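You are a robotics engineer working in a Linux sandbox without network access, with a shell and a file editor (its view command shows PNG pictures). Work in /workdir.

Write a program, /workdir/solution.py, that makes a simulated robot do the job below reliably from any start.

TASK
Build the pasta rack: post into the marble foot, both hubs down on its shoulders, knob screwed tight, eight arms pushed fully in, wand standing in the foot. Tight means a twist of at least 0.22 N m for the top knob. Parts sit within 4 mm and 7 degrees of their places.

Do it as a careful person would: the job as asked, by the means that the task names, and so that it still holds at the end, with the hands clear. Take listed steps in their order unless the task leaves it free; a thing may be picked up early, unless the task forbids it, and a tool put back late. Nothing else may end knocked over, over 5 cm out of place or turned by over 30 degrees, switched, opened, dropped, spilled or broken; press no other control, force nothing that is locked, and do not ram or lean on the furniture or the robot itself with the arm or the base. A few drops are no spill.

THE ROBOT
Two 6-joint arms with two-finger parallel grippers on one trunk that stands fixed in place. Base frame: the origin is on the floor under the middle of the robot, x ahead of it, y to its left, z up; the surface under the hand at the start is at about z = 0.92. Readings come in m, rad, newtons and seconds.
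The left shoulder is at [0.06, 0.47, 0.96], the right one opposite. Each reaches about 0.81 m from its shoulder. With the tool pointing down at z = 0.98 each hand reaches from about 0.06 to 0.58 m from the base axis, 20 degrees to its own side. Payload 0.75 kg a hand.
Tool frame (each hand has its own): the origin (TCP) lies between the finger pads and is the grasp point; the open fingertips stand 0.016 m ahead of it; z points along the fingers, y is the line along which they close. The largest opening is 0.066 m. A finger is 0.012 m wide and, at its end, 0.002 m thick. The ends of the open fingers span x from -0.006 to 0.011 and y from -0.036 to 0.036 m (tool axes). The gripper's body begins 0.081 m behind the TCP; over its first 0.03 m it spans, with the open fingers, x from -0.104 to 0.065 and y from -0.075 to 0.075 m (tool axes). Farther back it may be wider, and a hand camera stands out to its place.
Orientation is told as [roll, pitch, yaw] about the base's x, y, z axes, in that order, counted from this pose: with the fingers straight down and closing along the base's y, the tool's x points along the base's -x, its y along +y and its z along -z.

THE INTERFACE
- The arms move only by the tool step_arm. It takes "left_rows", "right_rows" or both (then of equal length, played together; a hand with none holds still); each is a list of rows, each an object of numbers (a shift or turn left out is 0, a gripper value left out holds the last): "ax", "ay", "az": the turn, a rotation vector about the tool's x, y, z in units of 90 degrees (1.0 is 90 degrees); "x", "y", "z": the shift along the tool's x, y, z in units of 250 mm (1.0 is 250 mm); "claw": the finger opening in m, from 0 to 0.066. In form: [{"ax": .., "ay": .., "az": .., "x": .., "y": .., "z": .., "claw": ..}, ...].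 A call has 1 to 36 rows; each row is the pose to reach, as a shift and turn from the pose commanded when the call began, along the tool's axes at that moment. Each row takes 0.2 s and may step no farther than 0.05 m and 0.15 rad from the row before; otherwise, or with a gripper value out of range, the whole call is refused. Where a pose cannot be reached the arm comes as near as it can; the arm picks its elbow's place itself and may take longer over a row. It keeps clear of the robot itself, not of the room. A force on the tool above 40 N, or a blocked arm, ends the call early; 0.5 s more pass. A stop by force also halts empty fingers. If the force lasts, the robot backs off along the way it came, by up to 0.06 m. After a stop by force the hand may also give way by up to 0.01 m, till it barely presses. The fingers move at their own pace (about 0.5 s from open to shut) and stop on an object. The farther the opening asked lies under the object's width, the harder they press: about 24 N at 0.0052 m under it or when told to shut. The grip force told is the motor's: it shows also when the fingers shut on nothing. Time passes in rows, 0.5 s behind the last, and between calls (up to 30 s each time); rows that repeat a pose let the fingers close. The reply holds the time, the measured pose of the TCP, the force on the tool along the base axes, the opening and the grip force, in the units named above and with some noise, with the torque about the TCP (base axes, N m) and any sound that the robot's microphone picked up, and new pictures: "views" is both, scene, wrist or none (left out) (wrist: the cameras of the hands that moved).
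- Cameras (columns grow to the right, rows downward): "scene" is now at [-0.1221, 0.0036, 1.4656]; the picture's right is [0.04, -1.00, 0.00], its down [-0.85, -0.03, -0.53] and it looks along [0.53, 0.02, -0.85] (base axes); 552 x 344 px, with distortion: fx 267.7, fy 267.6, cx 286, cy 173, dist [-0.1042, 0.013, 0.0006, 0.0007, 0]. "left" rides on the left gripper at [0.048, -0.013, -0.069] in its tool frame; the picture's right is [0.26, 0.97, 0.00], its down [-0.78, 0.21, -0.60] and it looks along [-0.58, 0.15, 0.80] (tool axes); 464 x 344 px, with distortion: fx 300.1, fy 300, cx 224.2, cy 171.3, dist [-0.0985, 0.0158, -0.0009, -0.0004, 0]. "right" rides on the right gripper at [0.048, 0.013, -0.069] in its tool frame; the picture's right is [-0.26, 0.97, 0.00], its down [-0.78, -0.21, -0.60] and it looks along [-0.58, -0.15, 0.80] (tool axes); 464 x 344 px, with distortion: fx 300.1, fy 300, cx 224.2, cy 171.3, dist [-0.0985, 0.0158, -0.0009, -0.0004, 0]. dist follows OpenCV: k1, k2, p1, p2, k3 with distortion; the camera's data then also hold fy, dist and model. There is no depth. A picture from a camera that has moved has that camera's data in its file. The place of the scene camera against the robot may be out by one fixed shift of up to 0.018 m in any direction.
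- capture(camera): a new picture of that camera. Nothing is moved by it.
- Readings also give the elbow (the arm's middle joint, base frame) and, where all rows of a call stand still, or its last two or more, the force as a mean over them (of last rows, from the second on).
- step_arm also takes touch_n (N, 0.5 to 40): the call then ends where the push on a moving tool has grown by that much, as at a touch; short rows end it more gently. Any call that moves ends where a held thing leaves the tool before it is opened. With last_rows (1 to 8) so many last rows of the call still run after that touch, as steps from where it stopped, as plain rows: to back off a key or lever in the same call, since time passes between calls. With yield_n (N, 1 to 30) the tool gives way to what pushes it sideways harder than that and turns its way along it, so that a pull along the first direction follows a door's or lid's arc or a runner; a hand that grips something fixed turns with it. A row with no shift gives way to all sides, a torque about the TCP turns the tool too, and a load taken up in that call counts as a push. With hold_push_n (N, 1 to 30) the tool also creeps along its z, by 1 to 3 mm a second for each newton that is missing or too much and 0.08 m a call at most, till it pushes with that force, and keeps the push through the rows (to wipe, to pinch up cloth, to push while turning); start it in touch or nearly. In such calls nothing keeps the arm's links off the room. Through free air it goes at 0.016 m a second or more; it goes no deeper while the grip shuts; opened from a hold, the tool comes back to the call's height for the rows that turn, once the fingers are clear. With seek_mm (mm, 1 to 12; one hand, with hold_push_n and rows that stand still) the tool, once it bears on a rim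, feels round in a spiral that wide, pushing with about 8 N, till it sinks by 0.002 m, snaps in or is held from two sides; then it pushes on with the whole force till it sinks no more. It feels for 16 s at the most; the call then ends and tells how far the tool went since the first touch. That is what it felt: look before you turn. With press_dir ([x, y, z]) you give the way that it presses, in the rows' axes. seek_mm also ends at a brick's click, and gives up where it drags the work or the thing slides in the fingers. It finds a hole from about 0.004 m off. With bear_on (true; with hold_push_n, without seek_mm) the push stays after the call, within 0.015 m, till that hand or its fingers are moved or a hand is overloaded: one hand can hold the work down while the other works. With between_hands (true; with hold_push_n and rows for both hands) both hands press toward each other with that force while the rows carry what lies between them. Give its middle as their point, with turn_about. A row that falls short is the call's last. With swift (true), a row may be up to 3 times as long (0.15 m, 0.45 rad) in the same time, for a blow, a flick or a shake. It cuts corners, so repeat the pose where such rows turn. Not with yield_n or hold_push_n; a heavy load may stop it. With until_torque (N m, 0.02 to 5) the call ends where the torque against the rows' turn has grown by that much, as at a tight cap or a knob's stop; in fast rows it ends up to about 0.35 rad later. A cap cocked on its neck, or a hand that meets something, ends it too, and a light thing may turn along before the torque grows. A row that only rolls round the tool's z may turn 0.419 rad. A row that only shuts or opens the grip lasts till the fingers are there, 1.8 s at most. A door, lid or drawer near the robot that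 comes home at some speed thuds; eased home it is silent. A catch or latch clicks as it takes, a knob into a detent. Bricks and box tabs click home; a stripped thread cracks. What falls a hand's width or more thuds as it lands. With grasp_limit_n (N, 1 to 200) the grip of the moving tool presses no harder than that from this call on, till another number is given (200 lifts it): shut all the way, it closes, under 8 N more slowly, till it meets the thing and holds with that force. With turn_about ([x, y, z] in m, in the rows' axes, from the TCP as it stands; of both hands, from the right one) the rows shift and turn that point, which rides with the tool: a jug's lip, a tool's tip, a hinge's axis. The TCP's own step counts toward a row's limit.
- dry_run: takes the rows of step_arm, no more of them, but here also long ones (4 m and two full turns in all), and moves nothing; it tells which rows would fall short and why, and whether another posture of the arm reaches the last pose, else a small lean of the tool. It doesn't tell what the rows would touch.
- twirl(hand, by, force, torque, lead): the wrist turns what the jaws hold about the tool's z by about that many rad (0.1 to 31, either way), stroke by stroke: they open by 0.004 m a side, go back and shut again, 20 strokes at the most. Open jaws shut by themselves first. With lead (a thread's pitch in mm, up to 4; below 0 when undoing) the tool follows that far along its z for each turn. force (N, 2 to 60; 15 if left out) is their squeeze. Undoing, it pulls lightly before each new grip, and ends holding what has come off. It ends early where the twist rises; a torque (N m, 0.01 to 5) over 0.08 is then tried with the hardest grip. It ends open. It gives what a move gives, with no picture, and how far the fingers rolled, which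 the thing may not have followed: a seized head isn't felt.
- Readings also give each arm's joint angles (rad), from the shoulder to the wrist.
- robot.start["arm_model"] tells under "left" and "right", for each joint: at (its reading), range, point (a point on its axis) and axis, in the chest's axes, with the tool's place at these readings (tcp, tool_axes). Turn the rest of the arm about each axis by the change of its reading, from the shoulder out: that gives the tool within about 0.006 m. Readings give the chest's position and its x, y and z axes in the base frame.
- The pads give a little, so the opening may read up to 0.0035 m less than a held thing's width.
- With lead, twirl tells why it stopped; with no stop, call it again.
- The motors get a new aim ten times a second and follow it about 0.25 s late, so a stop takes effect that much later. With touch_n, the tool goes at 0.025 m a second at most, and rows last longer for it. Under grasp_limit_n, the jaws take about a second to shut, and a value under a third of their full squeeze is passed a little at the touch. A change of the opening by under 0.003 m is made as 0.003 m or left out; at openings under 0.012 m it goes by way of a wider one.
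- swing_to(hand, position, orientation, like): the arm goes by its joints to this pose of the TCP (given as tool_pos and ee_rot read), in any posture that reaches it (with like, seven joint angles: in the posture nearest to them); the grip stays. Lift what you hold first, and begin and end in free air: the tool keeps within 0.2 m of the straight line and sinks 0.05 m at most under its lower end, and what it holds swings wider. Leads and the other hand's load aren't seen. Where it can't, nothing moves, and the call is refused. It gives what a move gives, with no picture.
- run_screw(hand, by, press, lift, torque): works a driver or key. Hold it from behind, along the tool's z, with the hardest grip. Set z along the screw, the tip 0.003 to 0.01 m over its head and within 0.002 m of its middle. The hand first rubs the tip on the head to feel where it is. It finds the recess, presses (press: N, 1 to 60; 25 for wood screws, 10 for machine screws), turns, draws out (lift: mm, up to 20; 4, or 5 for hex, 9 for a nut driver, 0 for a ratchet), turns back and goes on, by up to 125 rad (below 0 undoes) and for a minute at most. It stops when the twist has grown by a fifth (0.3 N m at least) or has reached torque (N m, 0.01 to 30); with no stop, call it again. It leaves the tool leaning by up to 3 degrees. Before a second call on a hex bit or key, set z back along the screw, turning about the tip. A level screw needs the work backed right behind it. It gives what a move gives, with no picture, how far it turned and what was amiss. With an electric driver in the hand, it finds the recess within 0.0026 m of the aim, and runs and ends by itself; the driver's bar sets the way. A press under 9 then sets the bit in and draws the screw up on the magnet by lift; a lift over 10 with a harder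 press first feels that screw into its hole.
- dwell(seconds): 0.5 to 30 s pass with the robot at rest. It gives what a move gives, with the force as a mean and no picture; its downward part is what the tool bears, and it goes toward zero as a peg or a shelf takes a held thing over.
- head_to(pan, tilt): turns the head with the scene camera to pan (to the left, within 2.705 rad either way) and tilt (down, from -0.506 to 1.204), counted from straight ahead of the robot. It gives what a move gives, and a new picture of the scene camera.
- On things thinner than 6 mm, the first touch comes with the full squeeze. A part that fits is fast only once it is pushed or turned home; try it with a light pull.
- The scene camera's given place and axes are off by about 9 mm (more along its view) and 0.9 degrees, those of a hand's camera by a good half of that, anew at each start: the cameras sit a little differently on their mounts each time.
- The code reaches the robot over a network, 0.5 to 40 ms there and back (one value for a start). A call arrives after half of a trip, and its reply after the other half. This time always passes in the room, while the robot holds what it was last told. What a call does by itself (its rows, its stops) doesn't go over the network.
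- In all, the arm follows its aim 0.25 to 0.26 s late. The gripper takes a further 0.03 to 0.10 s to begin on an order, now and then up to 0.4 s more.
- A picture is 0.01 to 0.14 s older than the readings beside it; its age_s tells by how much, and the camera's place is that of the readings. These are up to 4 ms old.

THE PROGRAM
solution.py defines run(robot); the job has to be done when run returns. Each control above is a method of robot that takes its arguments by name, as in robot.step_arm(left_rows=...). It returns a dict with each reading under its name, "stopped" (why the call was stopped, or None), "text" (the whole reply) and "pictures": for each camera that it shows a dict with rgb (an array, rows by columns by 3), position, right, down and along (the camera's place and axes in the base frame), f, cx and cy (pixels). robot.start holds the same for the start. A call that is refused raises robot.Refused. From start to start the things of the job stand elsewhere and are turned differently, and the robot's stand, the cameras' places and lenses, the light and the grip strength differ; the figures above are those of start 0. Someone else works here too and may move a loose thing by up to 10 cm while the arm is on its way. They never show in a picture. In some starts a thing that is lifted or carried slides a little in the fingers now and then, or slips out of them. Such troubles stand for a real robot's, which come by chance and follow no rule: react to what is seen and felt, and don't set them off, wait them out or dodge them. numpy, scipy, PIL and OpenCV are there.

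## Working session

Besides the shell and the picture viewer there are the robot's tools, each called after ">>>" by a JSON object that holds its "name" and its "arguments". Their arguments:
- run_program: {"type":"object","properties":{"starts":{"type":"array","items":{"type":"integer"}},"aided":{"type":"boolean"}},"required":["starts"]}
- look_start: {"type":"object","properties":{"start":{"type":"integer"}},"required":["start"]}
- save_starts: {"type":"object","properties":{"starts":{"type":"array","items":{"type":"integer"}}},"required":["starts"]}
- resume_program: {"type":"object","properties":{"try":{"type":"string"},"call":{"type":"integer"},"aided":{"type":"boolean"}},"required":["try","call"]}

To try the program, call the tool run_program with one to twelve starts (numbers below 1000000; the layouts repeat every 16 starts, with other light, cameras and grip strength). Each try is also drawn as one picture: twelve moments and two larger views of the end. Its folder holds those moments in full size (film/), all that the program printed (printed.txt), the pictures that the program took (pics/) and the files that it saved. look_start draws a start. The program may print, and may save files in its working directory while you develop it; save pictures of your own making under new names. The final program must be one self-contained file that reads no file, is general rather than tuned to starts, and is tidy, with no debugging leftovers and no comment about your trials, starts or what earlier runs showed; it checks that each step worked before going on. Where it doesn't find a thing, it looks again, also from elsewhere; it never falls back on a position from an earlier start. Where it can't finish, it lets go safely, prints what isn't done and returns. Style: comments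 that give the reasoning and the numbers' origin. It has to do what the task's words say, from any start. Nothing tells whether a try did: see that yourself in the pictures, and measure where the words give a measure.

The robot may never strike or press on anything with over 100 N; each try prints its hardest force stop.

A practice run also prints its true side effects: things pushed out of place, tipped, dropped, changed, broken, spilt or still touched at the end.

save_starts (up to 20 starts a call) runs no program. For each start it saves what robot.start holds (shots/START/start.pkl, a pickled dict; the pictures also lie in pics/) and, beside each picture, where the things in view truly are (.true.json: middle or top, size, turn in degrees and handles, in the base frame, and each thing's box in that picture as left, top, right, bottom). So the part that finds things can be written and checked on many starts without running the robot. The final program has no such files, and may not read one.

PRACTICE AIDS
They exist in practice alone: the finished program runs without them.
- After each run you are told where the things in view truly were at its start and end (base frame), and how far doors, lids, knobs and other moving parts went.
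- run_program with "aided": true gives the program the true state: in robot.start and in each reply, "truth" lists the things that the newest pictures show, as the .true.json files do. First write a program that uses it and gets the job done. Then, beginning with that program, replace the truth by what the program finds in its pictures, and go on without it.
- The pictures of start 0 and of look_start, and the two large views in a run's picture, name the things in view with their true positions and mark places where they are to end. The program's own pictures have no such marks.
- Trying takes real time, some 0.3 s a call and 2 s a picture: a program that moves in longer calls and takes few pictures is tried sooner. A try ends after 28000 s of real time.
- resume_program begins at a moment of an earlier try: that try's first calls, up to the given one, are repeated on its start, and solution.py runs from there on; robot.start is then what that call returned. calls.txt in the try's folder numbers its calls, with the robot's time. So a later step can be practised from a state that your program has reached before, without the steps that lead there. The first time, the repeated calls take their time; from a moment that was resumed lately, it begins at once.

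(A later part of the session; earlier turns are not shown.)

```bash
cd /workdir; cat src/f_vision.py
```

```text
# ---------------------------------------------------------------------------------------------
# Seeing. A part is measured by fitting the edges of its shape to the edges in a picture.
# ---------------------------------------------------------------------------------------------

class Camera:
    """A lens at a pose, with what stands in its view; a View has a picture as well."""

    def __init__(self, picture, T, solids, fingers=()):
        self.focal, self.centre = np.array([picture['f'], picture['fy']]), np.array([picture['cx'], picture['cy']])
        self.dist, self.size = np.array(picture['dist'], float), np.array(picture['rgb'].shape[1::-1])
        self.pose, self.solids = T, solids
        self.free = np.ones(self.size[::-1], np.uint8)
        for hull in fingers:
            X = np.vstack([np.linspace(a, b, 7) for a in hull for b in hull])
            X = X[abs(X[:, :2]).max(1) < 1.5 * X[:, 2]]
            if len(X):
                cv2.fillConvexPoly(self.free, cv2.convexHull(self.project(X).astype(np.int32)), 0)
        self.free = cv2.erode(self.free, np.ones((5, 5), np.uint8))

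    def project(self, X):
        a, b = np.moveaxis(np.clip(X[..., :2] / np.maximum(X[..., 2:], 1e-3), -1.6, 1.6), -1, 0)
        k1, k2, p1, p2 = self.dist[:4]
        r2 = a * a + b * b
        bulge = 1 + k1 * r2 + k2 * r2 * r2
        return self.centre + self.focal * np.stack([a * bulge + 2 * p1 * a * b + p2 * (r2 + 2 * a * a),
                                                    b * bulge + p1 * (r2 + 2 * b * b) + 2 * p2 * a * b], -1)

    def rays(self, uv):
        K = np.array([[self.focal[0], 0, self.centre[0]], [0, self.focal[1], self.centre[1]], [0, 0, 1]])
        flat = cv2.undistortPointsIter(np.array(uv, float).reshape(-1, 1, 2), K, self.dist, None, None, (3, 20, 1e-8))
        return np.c_[flat[:, 0], np.ones(len(flat))]

    def shows(self, uv, masked=True):
        inside = ((uv > 3) & (uv < self.size - 4)).all(-1)
        column, row = np.moveaxis(np.where(inside[..., None], uv + 0.5, 0).astype(int), -1, 0)
        return inside & (self.free[row, column] > 0) if masked else inside

    @staticmethod
    def hidden(X, boxes, halves, rounds):
        """Whether the sight lines to these points pass through a box or drum (all in camera axes)."""
        back = inverse(boxes)
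        eye, line = back[:, None, :3, 3], X @ np.swapaxes(back[:, :3, :3], 1, 2)
        line, halves = np.where(abs(line) < 1e-9, 1e-9, line), halves[:, None] - 0.3 * MM
        enter, leave = (-np.sign(line) * halves - eye) / line, (np.sign(line) * halves - eye) / line
        a, b = (line[..., :2] ** 2).sum(-1), (line[..., :2] * eye[..., :2]).sum(-1)
        root = np.sqrt(np.maximum(b * b - a * ((eye[..., :2] ** 2).sum(-1) - halves[..., 0] ** 2), 0))
        enter = np.maximum(enter.max(-1), np.where(rounds[:, None], (-b - root) / a, -np.inf))
        leave = np.minimum(leave.min(-1), np.where(rounds[:, None], (-b + root) / a, np.inf))
        return ((enter < leave) & (enter < 1) & (enter > 0)).any(0)

    def screens(self, thing):
        """The boxes of all that may hide this thing, in camera axes."""
        others = [(shape, inverse(self.pose) @ T) for owner, shape, T in self.solids
                  if owner is not thing and not (thing.askew and shape.corners(T)[..., 2].max() < TABLE + 0.04)]
        return (np.concatenate([T @ shape.boxes for shape, T in others]),
                np.concatenate([shape.halves for shape, _ in others]),
                np.concatenate([shape.rounds for shape, _ in others]))

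    def marks(self, shape, T, screens, masked=True):
        """The visible edge points of a shape at T (camera axes): the points, their pixels, their
        normals there and how far (px) a twist of the shape moves them along these."""
        points, tangents = shape.outline(inverse(T)[:3, 3])
        X = carry(T, points)
        uv = self.project(X)
        keep = (X[:, 2] > 0.02) & self.shows(uv, masked)
        if masked:
            keep[keep] = ~self.hidden(X[keep], *screens)
            if shape.profile is None:
                keep[keep] = ~self.hidden(X[keep], T @ shape.boxes, shape.halves, shape.rounds)
        points, tangents, X, uv = points[keep], tangents[keep], X[keep], uv[keep]
        slopes = (self.project(X[:, None] + 1e-5 * T[:3, :3].T) - uv[:, None]) / 1e-5
        run = (tangents[..., None] * slopes).sum(1)
        normals = unit(run[:, ::-1] * [1, -1])
        if shape.profile is not None:       # there they point outwards
            normals *= np.sign(((uv - self.project(carry(T, shape.core(points)))) * normals).sum(1, keepdims=True))
        # Two edges within 3 px of each other blur into one, and one seen end-on has no direction.
        step = uv - uv[:, None]
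        off, along = abs((step * normals[:, None]).sum(2)), abs((step * unit(run)[:, None]).sum(2))
        crowded = (off > 0.5 + 0.3 * along) & (off < 3) & (along < 6) & (abs(normals @ normals.T) > 0.97)
        keep = ~crowded.any(1) & (norm(run) * X[:, 2] > 0.3 * self.focal[0])
        push = (slopes * normals[:, None]).sum(2)
        return points[keep], uv[keep], normals[keep], np.c_[push, np.cross(points, push)][keep]

    def jitter(self, shape, T):
        """What one picture can't tell of a pose, as blur and bevels shift all edges by some 0.25 px."""
        middle = shape.points.mean(0)
        X = carry(T, middle)
        sight, pixel = unit(X) @ T[:3, :3], 0.25 * norm(X) / self.focal[0]
        cov = np.diag([(0.1 * MM) ** 2 + (0.5 * pixel) ** 2] * 3 + [(0.1 * DEG) ** 2] * 3)
        cov[:3, :3] += np.outer(sight, sight) * (pixel * norm(X) / shape.girth) ** 2
        return adjoint(pose(middle)) @ cov @ adjoint(pose(middle)).T


class View(Camera):
    EDGE = 0.4          # px by which a single edge point may be off
    SWELL = 0.4         # px by which glare or shade may widen or narrow the whole outline of a round thing
    MARGIN = 120        # px round the edge maps, so that a search may run over the picture's rim

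    def __init__(self, picture, T, solids, fingers=()):
        super().__init__(picture, T, solids, fingers)
        self.raw = picture['rgb']
        self.image = cv2.GaussianBlur(self.raw.astype(np.float32), (0, 0), 0.6)
        self.maps = None

    def edges(self, uv, normals, reach):
        """The offset (px) along each normal to the likeliest edge, that edge's strength, and how
        clearly (0 to 1) it runs the way it should, which grain and clutter seldom do."""
        offsets = np.arange(-reach - 1, reach + 1.01, 0.5)
        grid = uv[:, None] + offsets[:, None] * normals[:, None]
        strips = [cv2.remap(self.image, (grid + k * (normals[:, ::-1] * [1, -1])[:, None]).astype(np.float32), None,
                            cv2.INTER_CUBIC, borderMode=cv2.BORDER_REPLICATE) for k in (-1, 0, 1)]
        colours, offsets = np.maximum(sum(strips) / 3, 0), offsets[2:-2]
        strength, astray = norm(colours[:, 3:-1] - colours[:, 1:-3]), norm(strips[2] - strips[0])[:, 2:-2]
        # A lens blurs light, not grey values: with the gamma left in, edges lie 0.2 px to their dark side.
        steep = norm(colours[:, 2:] ** 1.4 - colours[:, :-2] ** 1.4)
        before, at, after = steep[:, :-2], steep[:, 1:-1], steep[:, 2:]
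        strength = strength * ((at >= before) & (at > after))
        best = np.arange(len(uv)), (np.sqrt(strength) * np.exp(-0.5 * (offsets / (0.8 * reach)) ** 2)).argmax(1)
        bend = np.minimum(before[best] - 2 * at[best] + after[best], -1e-9)
        return (offsets[best[1]] + 0.5 * np.clip(0.5 * (before[best] - after[best]) / bend, -1, 1), strength[best],
                strength[best] ** 2 / (strength[best] ** 2 + astray[best] ** 2 + 3 ** 2))

    def edge_maps(self):
        """How clear an edge of each of 8 directions is at each pixel, above its surroundings."""
        if self.maps is None:
            smooth = cv2.GaussianBlur(self.image, (0, 0), 1.1)
            right, down = cv2.Sobel(smooth, -1, 1, 0) / 8, cv2.Sobel(smooth, -1, 0, 1) / 8
            maps = []
            for a in np.arange(8) * np.pi / 8:
                c, s = np.float32(np.cos(a)), np.float32(np.sin(a))
                steep = np.maximum(norm(right * c + down * s) - norm(down * c - right * s), 0)
                steep /= steep + 4
                maps.append(np.pad((steep - cv2.blur(steep, (15, 15))) * self.free, self.MARGIN))
            self.maps = np.array(maps)
        return self.maps

    def best_shift(self, maps, layers, uv, reach):
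        """The shift, within reach px, at which these pixels score highest in their layers."""
        corner = np.clip(np.round(uv).astype(int) + self.MARGIN - reach, 0, self.size + 2 * (self.MARGIN - reach) - 1)
        windows = np.lib.stride_tricks.sliding_window_view(maps, (2 * reach + 1,) * 2, (1, 2))
        scores = windows[layers, corner[:, 1], corner[:, 0]].sum(0)
        row, column = np.unravel_index(scores.argmax(), scores.shape)
        return scores[row, column], np.array([column, row]) - reach

    def search(self, shape, T, cov, marks, random):
        """Twists of T, drawn from its doubt, at which the shape's edges fall on the picture's."""
        points, uv, normals, moves = (m[::len(m) // 130 + 1] for m in marks)
        doubt = np.sqrt(((moves @ cov) * moves).sum(1)).max()
        if doubt < 1.2:
            return [np.zeros(6)]
        slopes = (self.project(np.array([carry(twisted(T, 1e-4 * e), points) for e in np.eye(6)])) - uv) / 1e-4
        drift = slopes.mean(1).T
        gain = cov @ drift.T @ np.linalg.inv(drift @ cov @ drift.T + 0.25 * np.eye(2))
        layers = np.round(heading(normals) / (np.pi / 8)).astype(int) % 8
        # Round by round, ever more closely about the best few of the round before.
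        best, share = np.zeros((1, 6)), 1.0
        while share * doubt > 1.2 and share > 0.03:
            draws = random.multivariate_normal(np.zeros(6), cov * share ** 2, int(np.clip(25 * doubt * share, 40, 400)), method='eigh')
            draws[:len(best)] = 0
            twists, found = best[np.arange(len(draws)) % len(best)] + draws, []
            for twist, placed in zip(twists, twisted(T, twists)):
                score, shift = self.best_shift(self.edge_maps(), layers, self.project(carry(placed, points)),
                                               int(min(2 * doubt * share ** 1.5 + 1, 20)))
                twist = twist + gain @ shift
                found.append((score - 0.1 * twist @ np.linalg.solve(cov, twist), twist))
            best = []
            for _, twist in sorted(found, key=lambda f: -f[0])[:60]:
                if len(best) < 12 and all(abs(moves @ (twist - other)).max() > 2.5 for other in best):
                    best.append(twist)
            best, share = np.array(best), share * 0.35
        return [np.zeros(6), *best[:6]]

    def refine(self, shape, T, cov, twist, screens, masked, reaches):
        """Fit by Gauss-Newton, from a twist of T whose doubt is cov."""
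        prior, turned, swell = np.linalg.inv(cov), shape.profile is not None, 0.0
        for reach in reaches:
            _, uv, normals, moves = self.marks(shape, twisted(T, twist), screens, masked)
            if len(uv) < 8:
                return None
            offsets, strength, clarity = self.edges(uv, normals, reach)
            for _ in range(3):
                misses = (offsets - swell) / reach
                weights = (np.maximum(1 - (misses / 0.9) ** 2, 0) ** 2 / (1 + (misses / 0.25) ** 2)
                           * clarity * strength / (strength + 5) / (self.EDGE * reach / 2) ** 2)
                # The swell is fitted along with the twist, and eliminated from the equations.
                shares = turned * weights / (weights.sum() + 1 / self.SWELL ** 2)
                telling = weights[:, None] * (moves - shares @ moves)
                information = telling.T @ moves
                step = np.linalg.solve(information + prior, telling.T @ offsets - prior @ twist)
                twist, offsets = twist + step, offsets - moves @ step
                swell = shares @ offsets
        met, surprise = np.exp(-((offsets - swell) / 1.1) ** 2) * clarity, twist @ prior @ twist
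        return Fit(twist, information, (information + prior) @ twist, met.mean(), len(met), surprise,
                   (met - 0.33).sum() - 0.25 * surprise)

    def fit(self, shape, T, cov, screens, random, masked=True):
        marks = self.marks(shape, T, screens, masked)
        if len(marks[0]) < 10:
            return None
        starts = self.search(shape, T, cov, marks, random)
        reaches = (5, 4, 3, 2, 2) if len(starts) > 1 else (3, 2, 2)
        fits = [self.refine(shape, T, cov, twist, screens, masked, reaches) for twist in starts]
        return max(filter(None, fits), key=lambda fit: fit.merit, default=None)


# Information and pull are what the picture alone says: its cost is twist' information twist / 2 - pull' twist.
Fit = namedtuple('Fit', 'twist information pull quality count surprise merit')


class Eyes:
    # Shares of a shape's edges that are met: about 0.8 by a right fit, 0.2 to 0.4 by clutter alone.
    GOOD, SURE = 0.47, 0.75

    def __init__(self, robot, belief, arms, things, random):
        self.robot, self.belief, self.arms, self.things, self.random = robot, belief, arms, things, random
        self.head = Thing(belief, 'scene', None)
        self.lenses = dict(robot.start['pictures'])

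    def place_head(self, picture):
        u, _, v = np.linalg.svd(np.transpose([picture['right'], picture['down'], picture['along']]))
        self.head.put(None, pose(picture['position'], u @ v), spread(12, 0.7))

    def remember(self):
        """Gives a function that takes back all that is learnt from now on."""
        mean, cov, notes = self.belief.mean.copy(), self.belief.cov.copy(), [dict(vars(thing)) for thing in self.things]

        def take_back():
            self.belief.mean, self.belief.cov = mean.copy(), cov.copy()
            for thing, note in zip(self.things, notes):
                vars(thing).update(note)
        return take_back

    def solids(self, eye):
        solids = [(thing, thing.shape, thing.pose()) for thing in self.things if not thing.missing]
        for arm in self.arms:
            if arm is not eye:
                frames = arm.frames(arm.q)
                solids += [(None, UPPER_ARM, frames[1]), (None, FOREARM, frames[2]), (None, GRIPPER, frames[-1]),
                           (None, arm.fingers.shape, frames[-1])]
        return solids

    def camera(self, eye, picture=None, masked=True):
        """The view of an arm's camera or the head's; without a picture, only its geometry."""
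        kind, picture = (View, picture) if picture else (Camera, self.lenses[eye.name])
        hulls = [carry(inverse(eye.lens()), hull) for hull in eye.fingers.shape.hulls] if masked and eye is not self.head else []
        camera = kind(picture, self.viewpoint(eye)[0], self.solids(eye), hulls)
        camera.eye = eye
        return camera

    def viewpoint(self, eye, q=None):
        """The pose of a camera, and how that follows the belief."""
        if eye is self.head:
            return eye.pose(), eye.jacobian()
        T, J = eye.pose(q) @ eye.lens(), eye.jacobian(q)
        J[:, eye.mount] = adjoint(T)
        return T, J

    def relation(self, eye, thing, share=1.0):
        """A thing's pose in a camera's axes, and how that follows the belief, in the thing's axes."""
        camera, J = self.viewpoint(eye)
        T = thing.pose()
        return inverse(camera) @ T, adjoint(inverse(T)) @ (thing.jacobian() - share * J)

    def match(self, view, thing, knocks=0, guessed=None):
        """Fit a thing that may have had some knocks. Gives the fit (or None), the pose in the
        camera's axes that it started from, and that pose's doubt without knocks. Guessed: a thing whose
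        place was read off this same picture. That shares most of the camera's error, and proves nothing."""
        view.pose, view.solids = self.viewpoint(view.eye)[0], self.solids(view.eye)
        T, J = self.relation(view.eye, thing, 0.25 if guessed else 1)
        cov = J @ self.belief.cov @ J.T + view.jitter(thing.shape, T)
        own = thing is getattr(view.eye, 'fingers', None)
        return view.fit(thing.shape, T, cov + knocks ** 2 * thing.shake(), view.screens(thing), self.random, masked=not own), T, cov

    def measure(self, view, thing, knocks=0, guessed=None):
        """Learn from a thing's fit if that is good; gives whether it is. While the fit leaves doubt,
        the thing is looked for ever farther off, as far as so many knocks would have moved it."""
        fit, T, cov = self.match(view, thing, 0, guessed)
        for k in (3, 9):
            if k <= knocks and not (fit and fit.quality > self.SURE and fit.surprise < 10):
                wider = self.match(view, thing, k)[0]
                if wider and wider.merit > (fit.merit + 1.5 if fit else 3):
                    fit = wider
        # The black fingers have few edges, but clear ones.
        if not fit or fit.quality < (self.SURE if thing.name == 'fingers' else self.GOOD + 2 / fit.count):
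            return False
        if guessed:
            guessed.loosen(60)
        elif fit.surprise > 25:
            return False
        else:
            knocked = max((k for k in (0, 1, 2, 4, 9) if k <= knocks + 2), key=lambda k: self.evidence(fit, cov, thing, k))
            for member in thing.joined():
                member.loosen(knocked)
        self.learn(view, thing, fit, T)
        return True

    @staticmethod
    def evidence(fit, cov, thing, knocks):
        """How likely (as a log) a fit is after so many knocks. One in twelve looks follows a knock."""
        cov = cov + knocks ** 2 * thing.shake()
        spread_ = np.eye(6) + fit.information @ cov
        return (fit.pull @ cov @ np.linalg.solve(spread_, fit.pull) - np.linalg.slogdet(spread_)[1]) / 2 - 2.5 * (knocks > 0)

    def learn(self, view, thing, fit, T):
        """The Kalman filter's step for a fit that started from T, gone over anew if the belief moves far."""
        belief, jitter = self.belief, view.jitter(thing.shape, T)
        seen, rest, before = twisted(T, fit.twist), fit.pull - fit.information @ fit.twist, belief.mean.copy()
        for _ in range(1 if norm(fit.twist[3:]) < 0.5 * DEG else 3):
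            T, J = self.relation(view.eye, thing)
            cov = J @ belief.cov @ J.T + jitter
            gain = belief.cov @ J.T @ np.linalg.inv(np.eye(6) + fit.information @ cov)
            belief.mean = before + gain @ (rest + fit.information @ (twist_between(T, seen) + J @ (belief.mean - before)))
        belief.cov -= gain @ fit.information @ J @ belief.cov
        belief.cov = (belief.cov + belief.cov.T) / 2
        view.pose = self.viewpoint(view.eye)[0]

    def capture(self, eye):
        """A new view. A hand's own fingers show in it, and tell how its camera sits."""
        picture = self.robot.capture(camera=eye.name)['pictures'][eye.name]
        if eye is not self.head:
            self.measure(self.camera(eye, picture, masked=False), eye.fingers)
        return self.camera(eye, picture)

    def look(self, eye, wanted=(), knocks=3):
        """Take a picture and measure all that it shows. Gives those of the wanted things that were
        seen; these alone are searched for farther off as well."""
        view = self.capture(eye)
        seen = [thing for thing in wanted if self.measure(view, thing, knocks)
                or (knocks > 3 and thing.parent in self.arms and thing.parent is not eye and find_in_hand(self, view, thing))]
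        for thing in self.things:
            if not thing.missing and thing not in wanted and len(thing.shape.points) and self.worth_it(eye, thing):
                self.measure(view, thing)
        return seen

    def worth_it(self, eye, thing):
        """Far things are too small to learn from, and are better not mistaken for their neighbours."""
        return norm(self.relation(eye, thing)[0][:3, 3]) < (0.25 + 4 * thing.shape.girth)

    def doubt_between(self, thing, other, point):
        """The rows that give, from the belief, the error of a thing against another at a point."""
        J = adjoint(pose(-point)) @ (thing.jacobian() - other.jacobian())
        return np.vstack([J[:3], 0.03 * J[3:]])

    def doubt(self, rows):
        return np.sqrt(np.trace(rows @ self.belief.cov @ rows.T))

    def doubt_after(self, camera, eye, q, things, rows):
        """The doubt in those rows that would be left after a picture from this posture."""
        camera.pose, own = self.viewpoint(eye, q)
        J, information, jitter = [], [], []
        for thing in things:
            T = inverse(camera.pose) @ thing.pose()
            moves = camera.marks(thing.shape, T, camera.screens(thing))[3]
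            if len(moves) < 14:
                return 3 * self.doubt(rows)     # it wouldn't even show
            moves = moves - moves.mean(0) * (thing.shape.profile is not None)
            J.append(adjoint(inverse(thing.pose())) @ (thing.jacobian() - own))
            information.append(moves.T @ moves * 0.5 / View.EDGE ** 2)
            jitter.append(camera.jitter(thing.shape, T))
        J, information, cov = np.vstack(J), block_diag(*information), self.belief.cov.copy()
        cov[eye.slop, eye.slop] += np.diag(eye.SLOP ** 2)
        link, spread_ = rows @ cov @ J.T, J @ cov @ J.T + block_diag(*jitter)
        learnt = link @ np.linalg.solve(np.eye(len(J)) + information @ spread_, information @ link.T)
        return np.sqrt(np.trace(rows @ cov @ rows.T - learnt))
```

```bash
cd /workdir; cat src/h_parts.py src/j_fitting.py src/k_screwing.py
```

```text
# ---------------------------------------------------------------------------------------------
# The parts: how each lies, how it can be gripped, which of its poses look alike, where it belongs.
# ---------------------------------------------------------------------------------------------

# Tool poses in the part's frame, what each costs, the part's width there, the opening to come with,
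# and by how much the fingers then feel on till something stops them.
Grips = namedtuple('Grips', 'poses costs width opening press', defaults=[0.0])
# A part goes in along its seat's -z, its mouth first. Gates: how far above the seat it meets a hole.
Seat = namedtuple('Seat', 'parent local gates mouth')
FLIP = turn('x', np.pi)


def grips(width, opening, choices):
    """Choices: (a point between the pads in mm, how far that is ahead of the TCP, the fingers'
    direction, the line of closing, the cost). Each is taken with the hand either way round."""
    poses = [pose(np.array(point) * MM - ahead * MM * unit(along), axes_along(along, way * np.cross(closing, along)))
             for point, ahead, along, closing, _ in choices for way in (1, -1)]
    return Grips(np.array(poses), np.repeat([choice[-1] for choice in choices], 2), width * MM, opening * MM)


def by_the_tips(grips_, press=0):
    """The same grips with the middle of the fingertips, which is 4.5 mm off the tool's axis, on their points."""
    return grips_._replace(poses=grips_.poses @ pose((-4.5 * MM, 0, 0)), press=press * MM)


def slanted(degrees):
    """A direction in the x-z plane that is this far from straight down."""
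    return np.array([np.sin(degrees * DEG), 0, -np.cos(degrees * DEG)])


class Part(Thing):
    def __init__(self, belief, name, shape, stuff, tilts, alike=spins(1), grips_=(), middle=0):
        """Tilts: the angles (degrees) from upright at which it can lie, the usual one first."""
        super().__init__(belief, name, shape)
        self.stuff, self.alike, self.grips, self.middle = stuff, alike, grips_, middle * MM * UP
        lying = [turn('y', tilt * DEG) @ pose(-self.middle) for tilt in tilts]
        self.restings = [shifted(T, (TABLE - shape.corners(T)[..., 2].min()) * UP) for T in lying]
        self.home = False       # whether it was seen to be fully in its seat

    def centre(self):
        return carry(self.pose(), self.middle)

    def lies_as_usual(self):
        """Whether it is on the bare table, on its usual side."""
        return self.known and self.parent is None and (abs(self.pose() - self.restings[0])[2, 2:] < (0.1, 6 * MM)).all()

    def offset(self):
        """Its pose against its seat, as a twist."""
        return twist_between(self.seat.local, self.local())

    def lay(self, T, knocks, askew=0):
        """Note that it lies at T, where it can only shift and turn level. Askew: by how many mm it
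        may be propped up on something."""
        level, size = pose(self.middle, T[:3, :3].T), max(self.shape.halves.max(), 0.02)
        play = spread((1, 1, 0.002), (0.002, 0.002, 0.06 / size))
        propped = spread((0, 0, askew), (0.04 * askew / size, 0.04 * askew / size, 0))
        self.put(None, T, norm(np.c_[play * knocks, propped, spread(0.15, 0.1)]), play, level)
        self.home, self.askew = False, askew > 0

    def lodge(self, seat, height, doubt):
        """Note that it is in a seat, this far short of home. It can rock about the hole's rim."""
        rim = pose(seat.mouth + min(seat.gates[-1], TENON * MM) * UP)
        self.put(seat.parent, seat.local @ pose(height * UP), spread((0.4, 0.4, doubt / MM), 1.5 + 0.25 * doubt / MM),
                 spread((0.1, 0.1, 0.1), (0.5, 0.5, 0.5)), rim)
        self.seat, self.home = seat, False

    def clasp(self, arm, local):
        """Note that it is held. The pads centre and square it; it can still slide along them and swing between them."""
        self.put(arm, local, spread((0.7, 0.2, 0.7), (0.5, 1.2, 0.5)), spread((1, 0.1, 1), (0.25, 2, 0.25)), inverse(local))
        self.home = False

    def drop(self):
        """Note that it has fallen out of a hand; it is first looked for right below."""
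        self.lay(shifted(self.restings[0], self.centre() * [1, 1, 0]), 1)
        self.sought = True


def make_post(belief):
    # It balances 140 mm above the tenon's end.
    choices = [((-2, 0, z), 4, slanted(a), (0, 1, 0), abs(z - 130) / 150) for z in (105, 130, 155) for a in range(45, 136, 15)]
    return Part(belief, 'post', post_shape(), 'pale', [90], spins(4), [grips(26, 44, choices)], 164)


def make_hub(belief, stuff, hole, keep_off):
    """Lying flat, it can only be taken across its sides, with 1 mm to spare for each finger. But the
    post's top is too far away for fingers that point down, so it goes on held by its rim, keep_off
    mm clear of its middle."""
    sides = [((x, 0, 4), 3, slanted(a), (0, 1, 0), 1 + a / 150) for x in (-14, 0) for a in (0, 15, 30, 45)]
    rims = [(-(keep_off + more) * turn('z', a * DEG)[:3, 0], 16, turn('z', a * DEG)[:3, 0], UP, abs(a) / 300)
            for a, more in ((0, 0), (20, 3), (-20, 3), (45, 6))]
    return Part(belief, stuff + ' hub', hub_shape(hole), stuff, [0, 90], np.concatenate([spins(4), spins(4) @ FLIP]),
                [grips(HUB, 66, sides), grips(HUB_TOP, 42, rims)])


def make_knob(belief):
    """The post's top is mostly only reached with fingers 65 degrees or more from straight down, at which
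    the hand would hit the table. So it is first stood on the foot, which takes 45 degrees."""
    choices = [((0, 0, 27), 4, slanted(a), (0, 1, 0), max(45 - a, 0) / 40) for a in (0, 15, 30, 45, 58, 66, 74, 81, 90)]
    choices += [((0, 0, 25), 8, slanted(a), (0, 1, 0), 0.5) for a in (135, 160, 180)]      # if it stands on its head
    return Part(belief, 'knob', knob_shape(), 'dark', [0, 73, 126, 180], spins(24), [grips(32, 50, choices)], 19)


# A stick on the bare table leaves no room for such grips. The fingertips stop 2 mm short of its
# middle and then go on till they bear on the table.
FINGERTIPS = by_the_tips(grips(10, 22, [((0, 0, z), 18, slanted(a), (0, 1, 0), abs(z) / 150 + abs(90 - a) / 100)
                                        for z in (-50, -25, 0, 25, 45) for a in (50, 70, 90, 110, 130)]), 10)


def make_rod(belief, name):
    choices = [((0, 0, z), 5, slanted(a), (0, 1, 0), 0) for z in (-52, -18, 0, 18, 52) for a in (30, 45, 60, 75, 90)]
    return Part(belief, name, rod_shape(), 'pale', [90], np.concatenate([spins(16), spins(16) @ FLIP]),
                [grips(10, 22, choices), FINGERTIPS])


def pokes(side):
    """Where the shut fingertips, their edge upright, just touch a seated rod from this side (its y).
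    The farther out, the more level and the more square to it, the better."""
    choices = []
    for z, inward, pitch in product((5, 30, 55), range(-45, 61, 15), range(-45, 46, 15)):
        along = carry(turn('z', pitch * DEG) @ turn('x', side * inward * DEG), (0, -side, 0))
        reach = (5.5 + 2 * abs(np.sin(inward * DEG))) / np.cos(inward * DEG)
        choices.append(((0, 0, z), 16 + reach, along, np.cross(along, (1, 0, 0)), (55 - z) / 60 + abs(pitch) / 60 + abs(inward) / 120))
    return by_the_tips(grips(0, 30, choices))


def make_wand(belief):
    choices = [((0, 0, z), 5, slanted(a), (0, 1, 0), 0) for z in (-45, -10, 8, 26) for a in range(45, 136, 15)]
    return Part(belief, 'wand', wand_shape(), 'red', [90], spins(16), [grips(10, 22, choices), FINGERTIPS])


class Kit:
    """All the parts. The task's "arms" are called rods here, to tell them from the robot's."""

    def __init__(self, belief):
        self.foot = Part(belief, 'foot', foot_shape(), 'marble', [0])
        self.rest = Part(belief, 'rest', rest_shape(), None, [0])
        self.post, self.knob, self.wand = make_post(belief), make_knob(belief), make_wand(belief)
        self.pale, self.dark = make_hub(belief, 'pale', 21, 17), make_hub(belief, 'dark', 14.2, 14)
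        self.rods = [make_rod(belief, f'rod {k + 1}') for k in range(8)]
        self.parts = [self.foot, self.post, self.rest, self.wand, *self.rods, self.pale, self.dark, self.knob]
        # Nine notches, 33 mm apart; the wand lies in the last, by its shaft.
        self.notches = pose([(0, 33 * (4 - k) * MM, 20.7 * MM) for k in range(9)]) @ turn('y', np.pi / 2)
        for part, notch in zip(self.rods + [self.wand], self.notches):
            part.put(self.rest, notch @ pose(-8 * MM * UP * (part is self.wand)), spread((0.3, 0.4, 1.5), 0.3), spread((0.2, 0.3, 1), 0.2))

        def at(x, y, z):
            return pose(np.array([x, y, z]) * MM)
        under_hub, sunk = -HUB_TOP / 2 * MM * UP, 28
        self.seats = {
            self.post: Seat(self.foot, at(0, 0, FOOT_TOP - TENON), [TENON * MM], np.zeros(3)),
            self.pale: Seat(self.post, at(0, 0, SHOULDERS[0] + HUB_TOP / 2),
                            [(z - SHOULDERS[0]) * MM for z in (STUD_TIP, POST_TOP, SHOULDERS[1])], under_hub),
            self.dark: Seat(self.post, at(0, 0, SHOULDERS[1] + HUB_TOP / 2) @ turn('z', 45 * DEG),
                            [(z - SHOULDERS[1]) * MM for z in (STUD_TIP, POST_TOP)], under_hub),
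            self.knob: Seat(self.post, at(0, 0, SHOULDERS[1] + HUB_TOP + THREAD), [7 * MM], np.zeros(3)),
            self.wand: Seat(self.foot, at(*WAND_HOLE, FOOT_TOP - sunk + WAND / 2), [sunk * MM], -WAND / 2 * MM * UP)}
        self.holes = [Seat(hub, T @ at((HUB + ROD) / 2 - 19.3, 0, 0) @ turn('y', np.pi / 2), [19.3 * MM], -ROD / 2 * MM * UP)
                      for hub in (self.pale, self.dark) for T in spins(4)]

    def perches(self, part):
        """Where a part can be gripped from lower down than on the table: (on what, its poses there)."""
        if part is self.knob and self.foot.known:
            return self.foot, self.foot.pose() @ spins(24) @ pose((0.055, 0, FOOT_TOP * MM))
        if part in self.rods + [self.wand] and self.rest.known:
            return self.rest, self.rest.pose() @ np.concatenate([self.notches, self.notches @ FLIP]) @ pose(-8 * MM * UP * (part is self.wand))
        return None, np.zeros((0, 4, 4))
# ---------------------------------------------------------------------------------------------
# Putting a held part in its seat.
# ---------------------------------------------------------------------------------------------

class Fitting:
    def __init__(self, hands, part, seat, choice):
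        self.hands, self.motion, self.part, self.seat, self.choice = hands, hands.motion, part, seat, choice
        self.arm, self.eye = choice.arm, hands.other(choice.arm)
        # Which way round it goes in.
        self.like = part.alike[norm(twist_between(self.base() @ part.alike, choice.tool @ part.local())[:, 3:]).argmin()]

    def base(self):
        return self.seat.parent.pose() @ self.seat.local

    def tool(self, height):
        """The tool's pose with the part this far out of its seat."""
        return self.base() @ pose(height * UP) @ self.like @ inverse(self.part.local())

    def error(self):
        """The part's pose against its seat, as a twist about the end that goes in first."""
        mouth = pose(self.seat.mouth)
        return twist_between(self.base() @ mouth, self.part.pose() @ inverse(self.like) @ mouth)

    def height(self):
        return self.error()[2]

    def tip(self):
        return carry(self.part.local() @ inverse(self.like), self.seat.mouth)

    def insert(self, gates):
        """Take the part through these of its seat's gates, push it home and let go."""
        try:
            for gate in gates:
                self.enter(gate)
            if not gates:
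                self.watch(0.65 * MM)
            self.push_home()
        except Stuck:
            # Half way into its last hole it stays put; and if it has slipped out of the fingers, it may
            # well have dropped in. The next look will tell how it sits. Else it is drawn out again.
            if self.hands.holds(self.arm) and self.height_in_picture() > self.seat.gates[-1] / 2:
                self.motion.glide(self.arm, self.tool(self.seat.gates[0] + 0.02), 0.005, learn=0)
                raise
        self.part.lodge(self.seat, 0, 2 * MM)
        self.hands.kept_free = []
        self.hands.let_go(self.arm)

    def stage(self):
        """Bring the part before its seat, and keep the rest of its way free of the other arm."""
        hands, arm, part = self.hands, self.arm, self.part
        passing = np.array([self.choice.q] + [hands.posture(arm, self.choice.tool @ T, self.choice.q) for T in (np.eye(4), BACK)])
        hands.make_room(arm, passing)
        hands.go(arm, self.choice.q)
        hands.check_held(arm, part)
        hands.glance()
        hands.kept_free = [arm_boxes(arm, q, arm.opening) for q in passing] + [boxes_of(part.shape, self.base())]
        part.loosen(3)      # it may have slid in the fingers on the way
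        self.watch(0.9 * MM)

    def watch(self, enough):
        things, point = (self.part, self.seat.parent), carry(self.base(), self.seat.mouth + self.height() * UP)
        seen = self.hands.watch(self.eye, *things, point, enough)
        self.hands.check_held(self.arm, self.part)
        for thing in things:
            if thing not in seen:
                raise Lost(thing)
        if norm(twist_between(self.choice.tool, self.tool(0))[3:]) > 7 * DEG:
            raise Stuck(f'the {self.part.name} has turned in the fingers')

    def enter(self, gate):
        """Get the part well past the rim of a hole. Where it catches, back off and look anew."""
        inside = max(gate - 8 * MM, 0)
        for _ in range(4):
            if self.height() < gate + 5 * MM or self.creep(gate + 5 * MM, 0.01):
                if norm(self.error()[:2]) > 1.2 * MM:
                    self.line_up(gate + 4 * MM)
                self.watch(0.65 * MM)
                self.line_up(gate + 3 * MM)
                if self.creep(inside, 2.5 * MM) and self.height_in_picture() < gate - 4 * MM:
                    return
            self.line_up(self.height() + 8 * MM)
            self.part.loosen(1)
            self.seat.parent.loosen(1)
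        raise Stuck(f'the {self.part.name} does not go in')

    def line_up(self, height):
        for count in range(8):
            error = self.error()
            if norm(error[:2]) < (0.4 + 0.03 * count) * MM and norm(error[3:]) < 0.8 * DEG and abs(error[2] - height) < 1.5 * MM:
                return
            self.motion.glide(self.arm, self.tool(height), hold=1)

    def creep(self, goal, step):
        """Go down to a height in steps, mending the line on the way. Gives whether it got there."""
        height = self.height()
        while height > goal:
            height = max(height - step, goal)
            for _ in range(3):
                self.motion.glide(self.arm, self.tool(height), 0.004, hold=1, learn=0.3)
                if norm(self.error()[:2]) < 0.9 * MM:
                    break
            # In free air the soft arm trails its aim by under 3 mm.
            if self.height() > height + 4.5 * MM:
                return False
        return True

    def height_in_picture(self):
        """The post leans by 2.5 degrees at a touch, which the arm cannot feel, and stands up again
        when let go. So a picture has to tell how far in the part is; it is then forgotten."""
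        eyes, things = self.hands.eyes, [self.seat.parent, self.part]
        take_back = eyes.remember()
        self.hands.kit.post.loosen(2 * (self.hands.kit.post.seat is not None))
        self.part.loosen(0.5)
        eyes.look(self.eye, things)
        height = self.height()
        take_back()
        return height

    def push_home(self):
        """The arm is a spring of 0.75 N/mm, so aiming past the seat pushes with up to 9 N. At a
        rod, the post's lean takes up 9 mm of that, and the foot would tip at 5 N."""
        self.creep(0, 5 * MM if self.height() < 0.02 else 0.01)
        height = np.inf
        for past in (4, 8, 12):
            self.motion.glide(self.arm, self.tool(-past * MM), 0.003, hold=1, learn=0)
            height, before = self.height_in_picture(), height
            if height < 1.5 * MM or height > before - 0.5 * MM:
                break
        # Ease off, but not quite: the arm may overshoot by 2 mm and would draw the part out again.
        self.motion.glide(self.arm, self.tool(max(height, 0) - 2.5 * MM), 0.003, learn=0)
        if height > 4 * MM:
            raise Stuck(f'the {self.part.name} jams on its way in')
# ---------------------------------------------------------------------------------------------
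# Screwing the knob on. No hand reaches over the post's top, so it is turned from the side, in
# strokes: the hand swings round the post, opens and swings back.
# ---------------------------------------------------------------------------------------------

class Screwing:
    STEP = 4 * DEG
    PITCH = 1 * MM
    # The task asks for 0.22 N m. The twist is read to some 0.05 N m; the pads slip at about 0.35.
    ASKED, TIGHT = 0.22, 0.35
    GRIPS = grips(32, 48, [((0, 0, 27), 4, slanted(a), (0, 1, 0), 0) for a in (50, 60, 70, 80)])

    def __init__(self, hands):
        self.hands, self.motion, self.knob = hands, hands.motion, hands.kit.knob
        self.height = min(self.knob.offset()[2], 0)
        arcs = [(arm, grip, *self.arc(arm, grip)) for arm in hands.arms for grip in self.GRIPS.poses]
        self.arm, self.grip, self.angles, self.postures = max(arcs, key=lambda arc: len(arc[2]) * (1 + hands.whim * hands.random.normal()))
        if len(self.angles) < 6:
            raise Stuck('neither hand can swing round the knob')

    def axis(self):
        return self.knob.seat.parent.pose() @ self.knob.seat.local

    def tool(self, angles, press=0.0):
        return self.axis() @ pose((self.height - press) * UP) @ turn('z', angles) @ self.grip

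    def arc(self, arm, grip):
        """The longest clockwise swing with this grip: the angles, and the postures along it."""
        angles = -np.arange(0, 2 * np.pi, self.STEP)
        space = self.hands.space(arm, self.GRIPS.opening, (), without=[self.knob], alone=True)
        tools = self.axis() @ turn('z', angles) @ grip
        q = np.array([arm.solve(shifted(tools, height * UP)) for height in (-(THREAD + 2) * MM, 2 * MM)])
        fine = (arm.ease(q) > 0.08).all(0)
        fine[fine] = space.gaps(q[0][fine], fine=3) > 0.012
        best = [], []
        for first, wrist in zip(*np.nonzero(fine & (arm.ease(arm.solve(tools @ BACK)) > 0))):
            order = (first + np.arange(30)) % len(angles)
            steady = fine[order, wrist] & (abs(np.diff(q[0, order, wrist], axis=0, prepend=q[0, order[:1], wrist])).max(1) < 0.25)
            count = np.append(steady, False).argmin()
            if count > len(best[0]):
                best = angles[first] - self.STEP * np.arange(count), q[0, order[:count], wrist]
        return best

    def swing(self, angles, press=0.0, **options):
        path = [self.arm.q]
        for T in self.tool(angles, press):
            path.append(self.hands.posture(self.arm, T, path[-1]))
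        self.motion.follow(self.arm, path[1:], **options)

    def swing_back(self, index):
        self.swing(np.append(self.angles[index:0:-2], self.angles[0]), hold=1)
        self.motion.settle(self.arm, self.tool(self.angles[0]), 1.2 * MM, tries=3)

    def idle_twists(self):
        """What the joints' friction makes the twist read at each angle, with the fingers open."""
        twists = [0.0]
        for k in range(1, len(self.angles)):
            self.swing(self.angles[k:k + 1], learn=0)
            twists.append(self.arm.moment[2])
        self.swing_back(len(self.angles) - 1)
        return twists

    def stroke(self, idle):
        """Gives the most twist that was felt, and the angle at which the knob held firm (or None)."""
        arm, index, twists = self.arm, 0, [0.0]
        self.motion.fingers(arm, 0.0, 4)
        width, firm = arm.width, False
        if abs(width + 1.5 * MM - self.GRIPS.width) > 3 * MM:
            raise Stuck(f'the fingers shut to {width / MM:.0f} mm, not on the knob')
        while index < len(self.angles) - 1 and not firm:
            ahead = self.angles[index + 1:][:4 if twists[-1] < 0.15 else 1]
            self.swing(ahead, 1.5 * MM, learn=0)
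            index += len(ahead)
            twists.append(arm.moment[2] - idle[index])
            # A knob that holds against the pads rolls out between them, so the grip narrows.
            firm = twists[-1] > self.TIGHT or arm.width < width - 1.5 * MM
        self.motion.fingers(arm, self.GRIPS.opening)
        self.height = max(self.height - self.PITCH * index * self.STEP / (2 * np.pi), -THREAD * MM)
        self.knob.lodge(self.knob.seat, self.height, 2 * MM)
        self.swing_back(index)
        return max(twists), index * self.STEP if firm else None

    def tighten(self):
        """Turn till the knob holds firm in two strokes running, the second time at once."""
        hands, arm = self.hands, self.arm
        hands.make_room(arm, self.postures, self.GRIPS.opening)
        hands.go(arm, hands.posture(arm, self.tool(self.angles[0]) @ BACK, self.postures[0]), self.GRIPS.opening)
        hands.sighted(arm, self.knob)
        arm.opening = self.GRIPS.opening
        self.motion.glide(arm, self.tool(self.angles[0]))
        self.swing_back(0)
        idle, felt = self.idle_twists(), []
        for _ in range(int(1.5 * THREAD * MM / self.PITCH * 2 * np.pi / np.ptp(self.angles)) + 4):
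            twist, firm = self.stroke(idle)
            felt = felt + [twist] if firm else []
            if len(felt) > 1 and firm < 45 * DEG and max(felt) > self.ASKED + 0.05:
                hands.let_go(arm)
                return max(felt)
        hands.let_go(arm)
        raise Stuck('the knob does not come tight')
```

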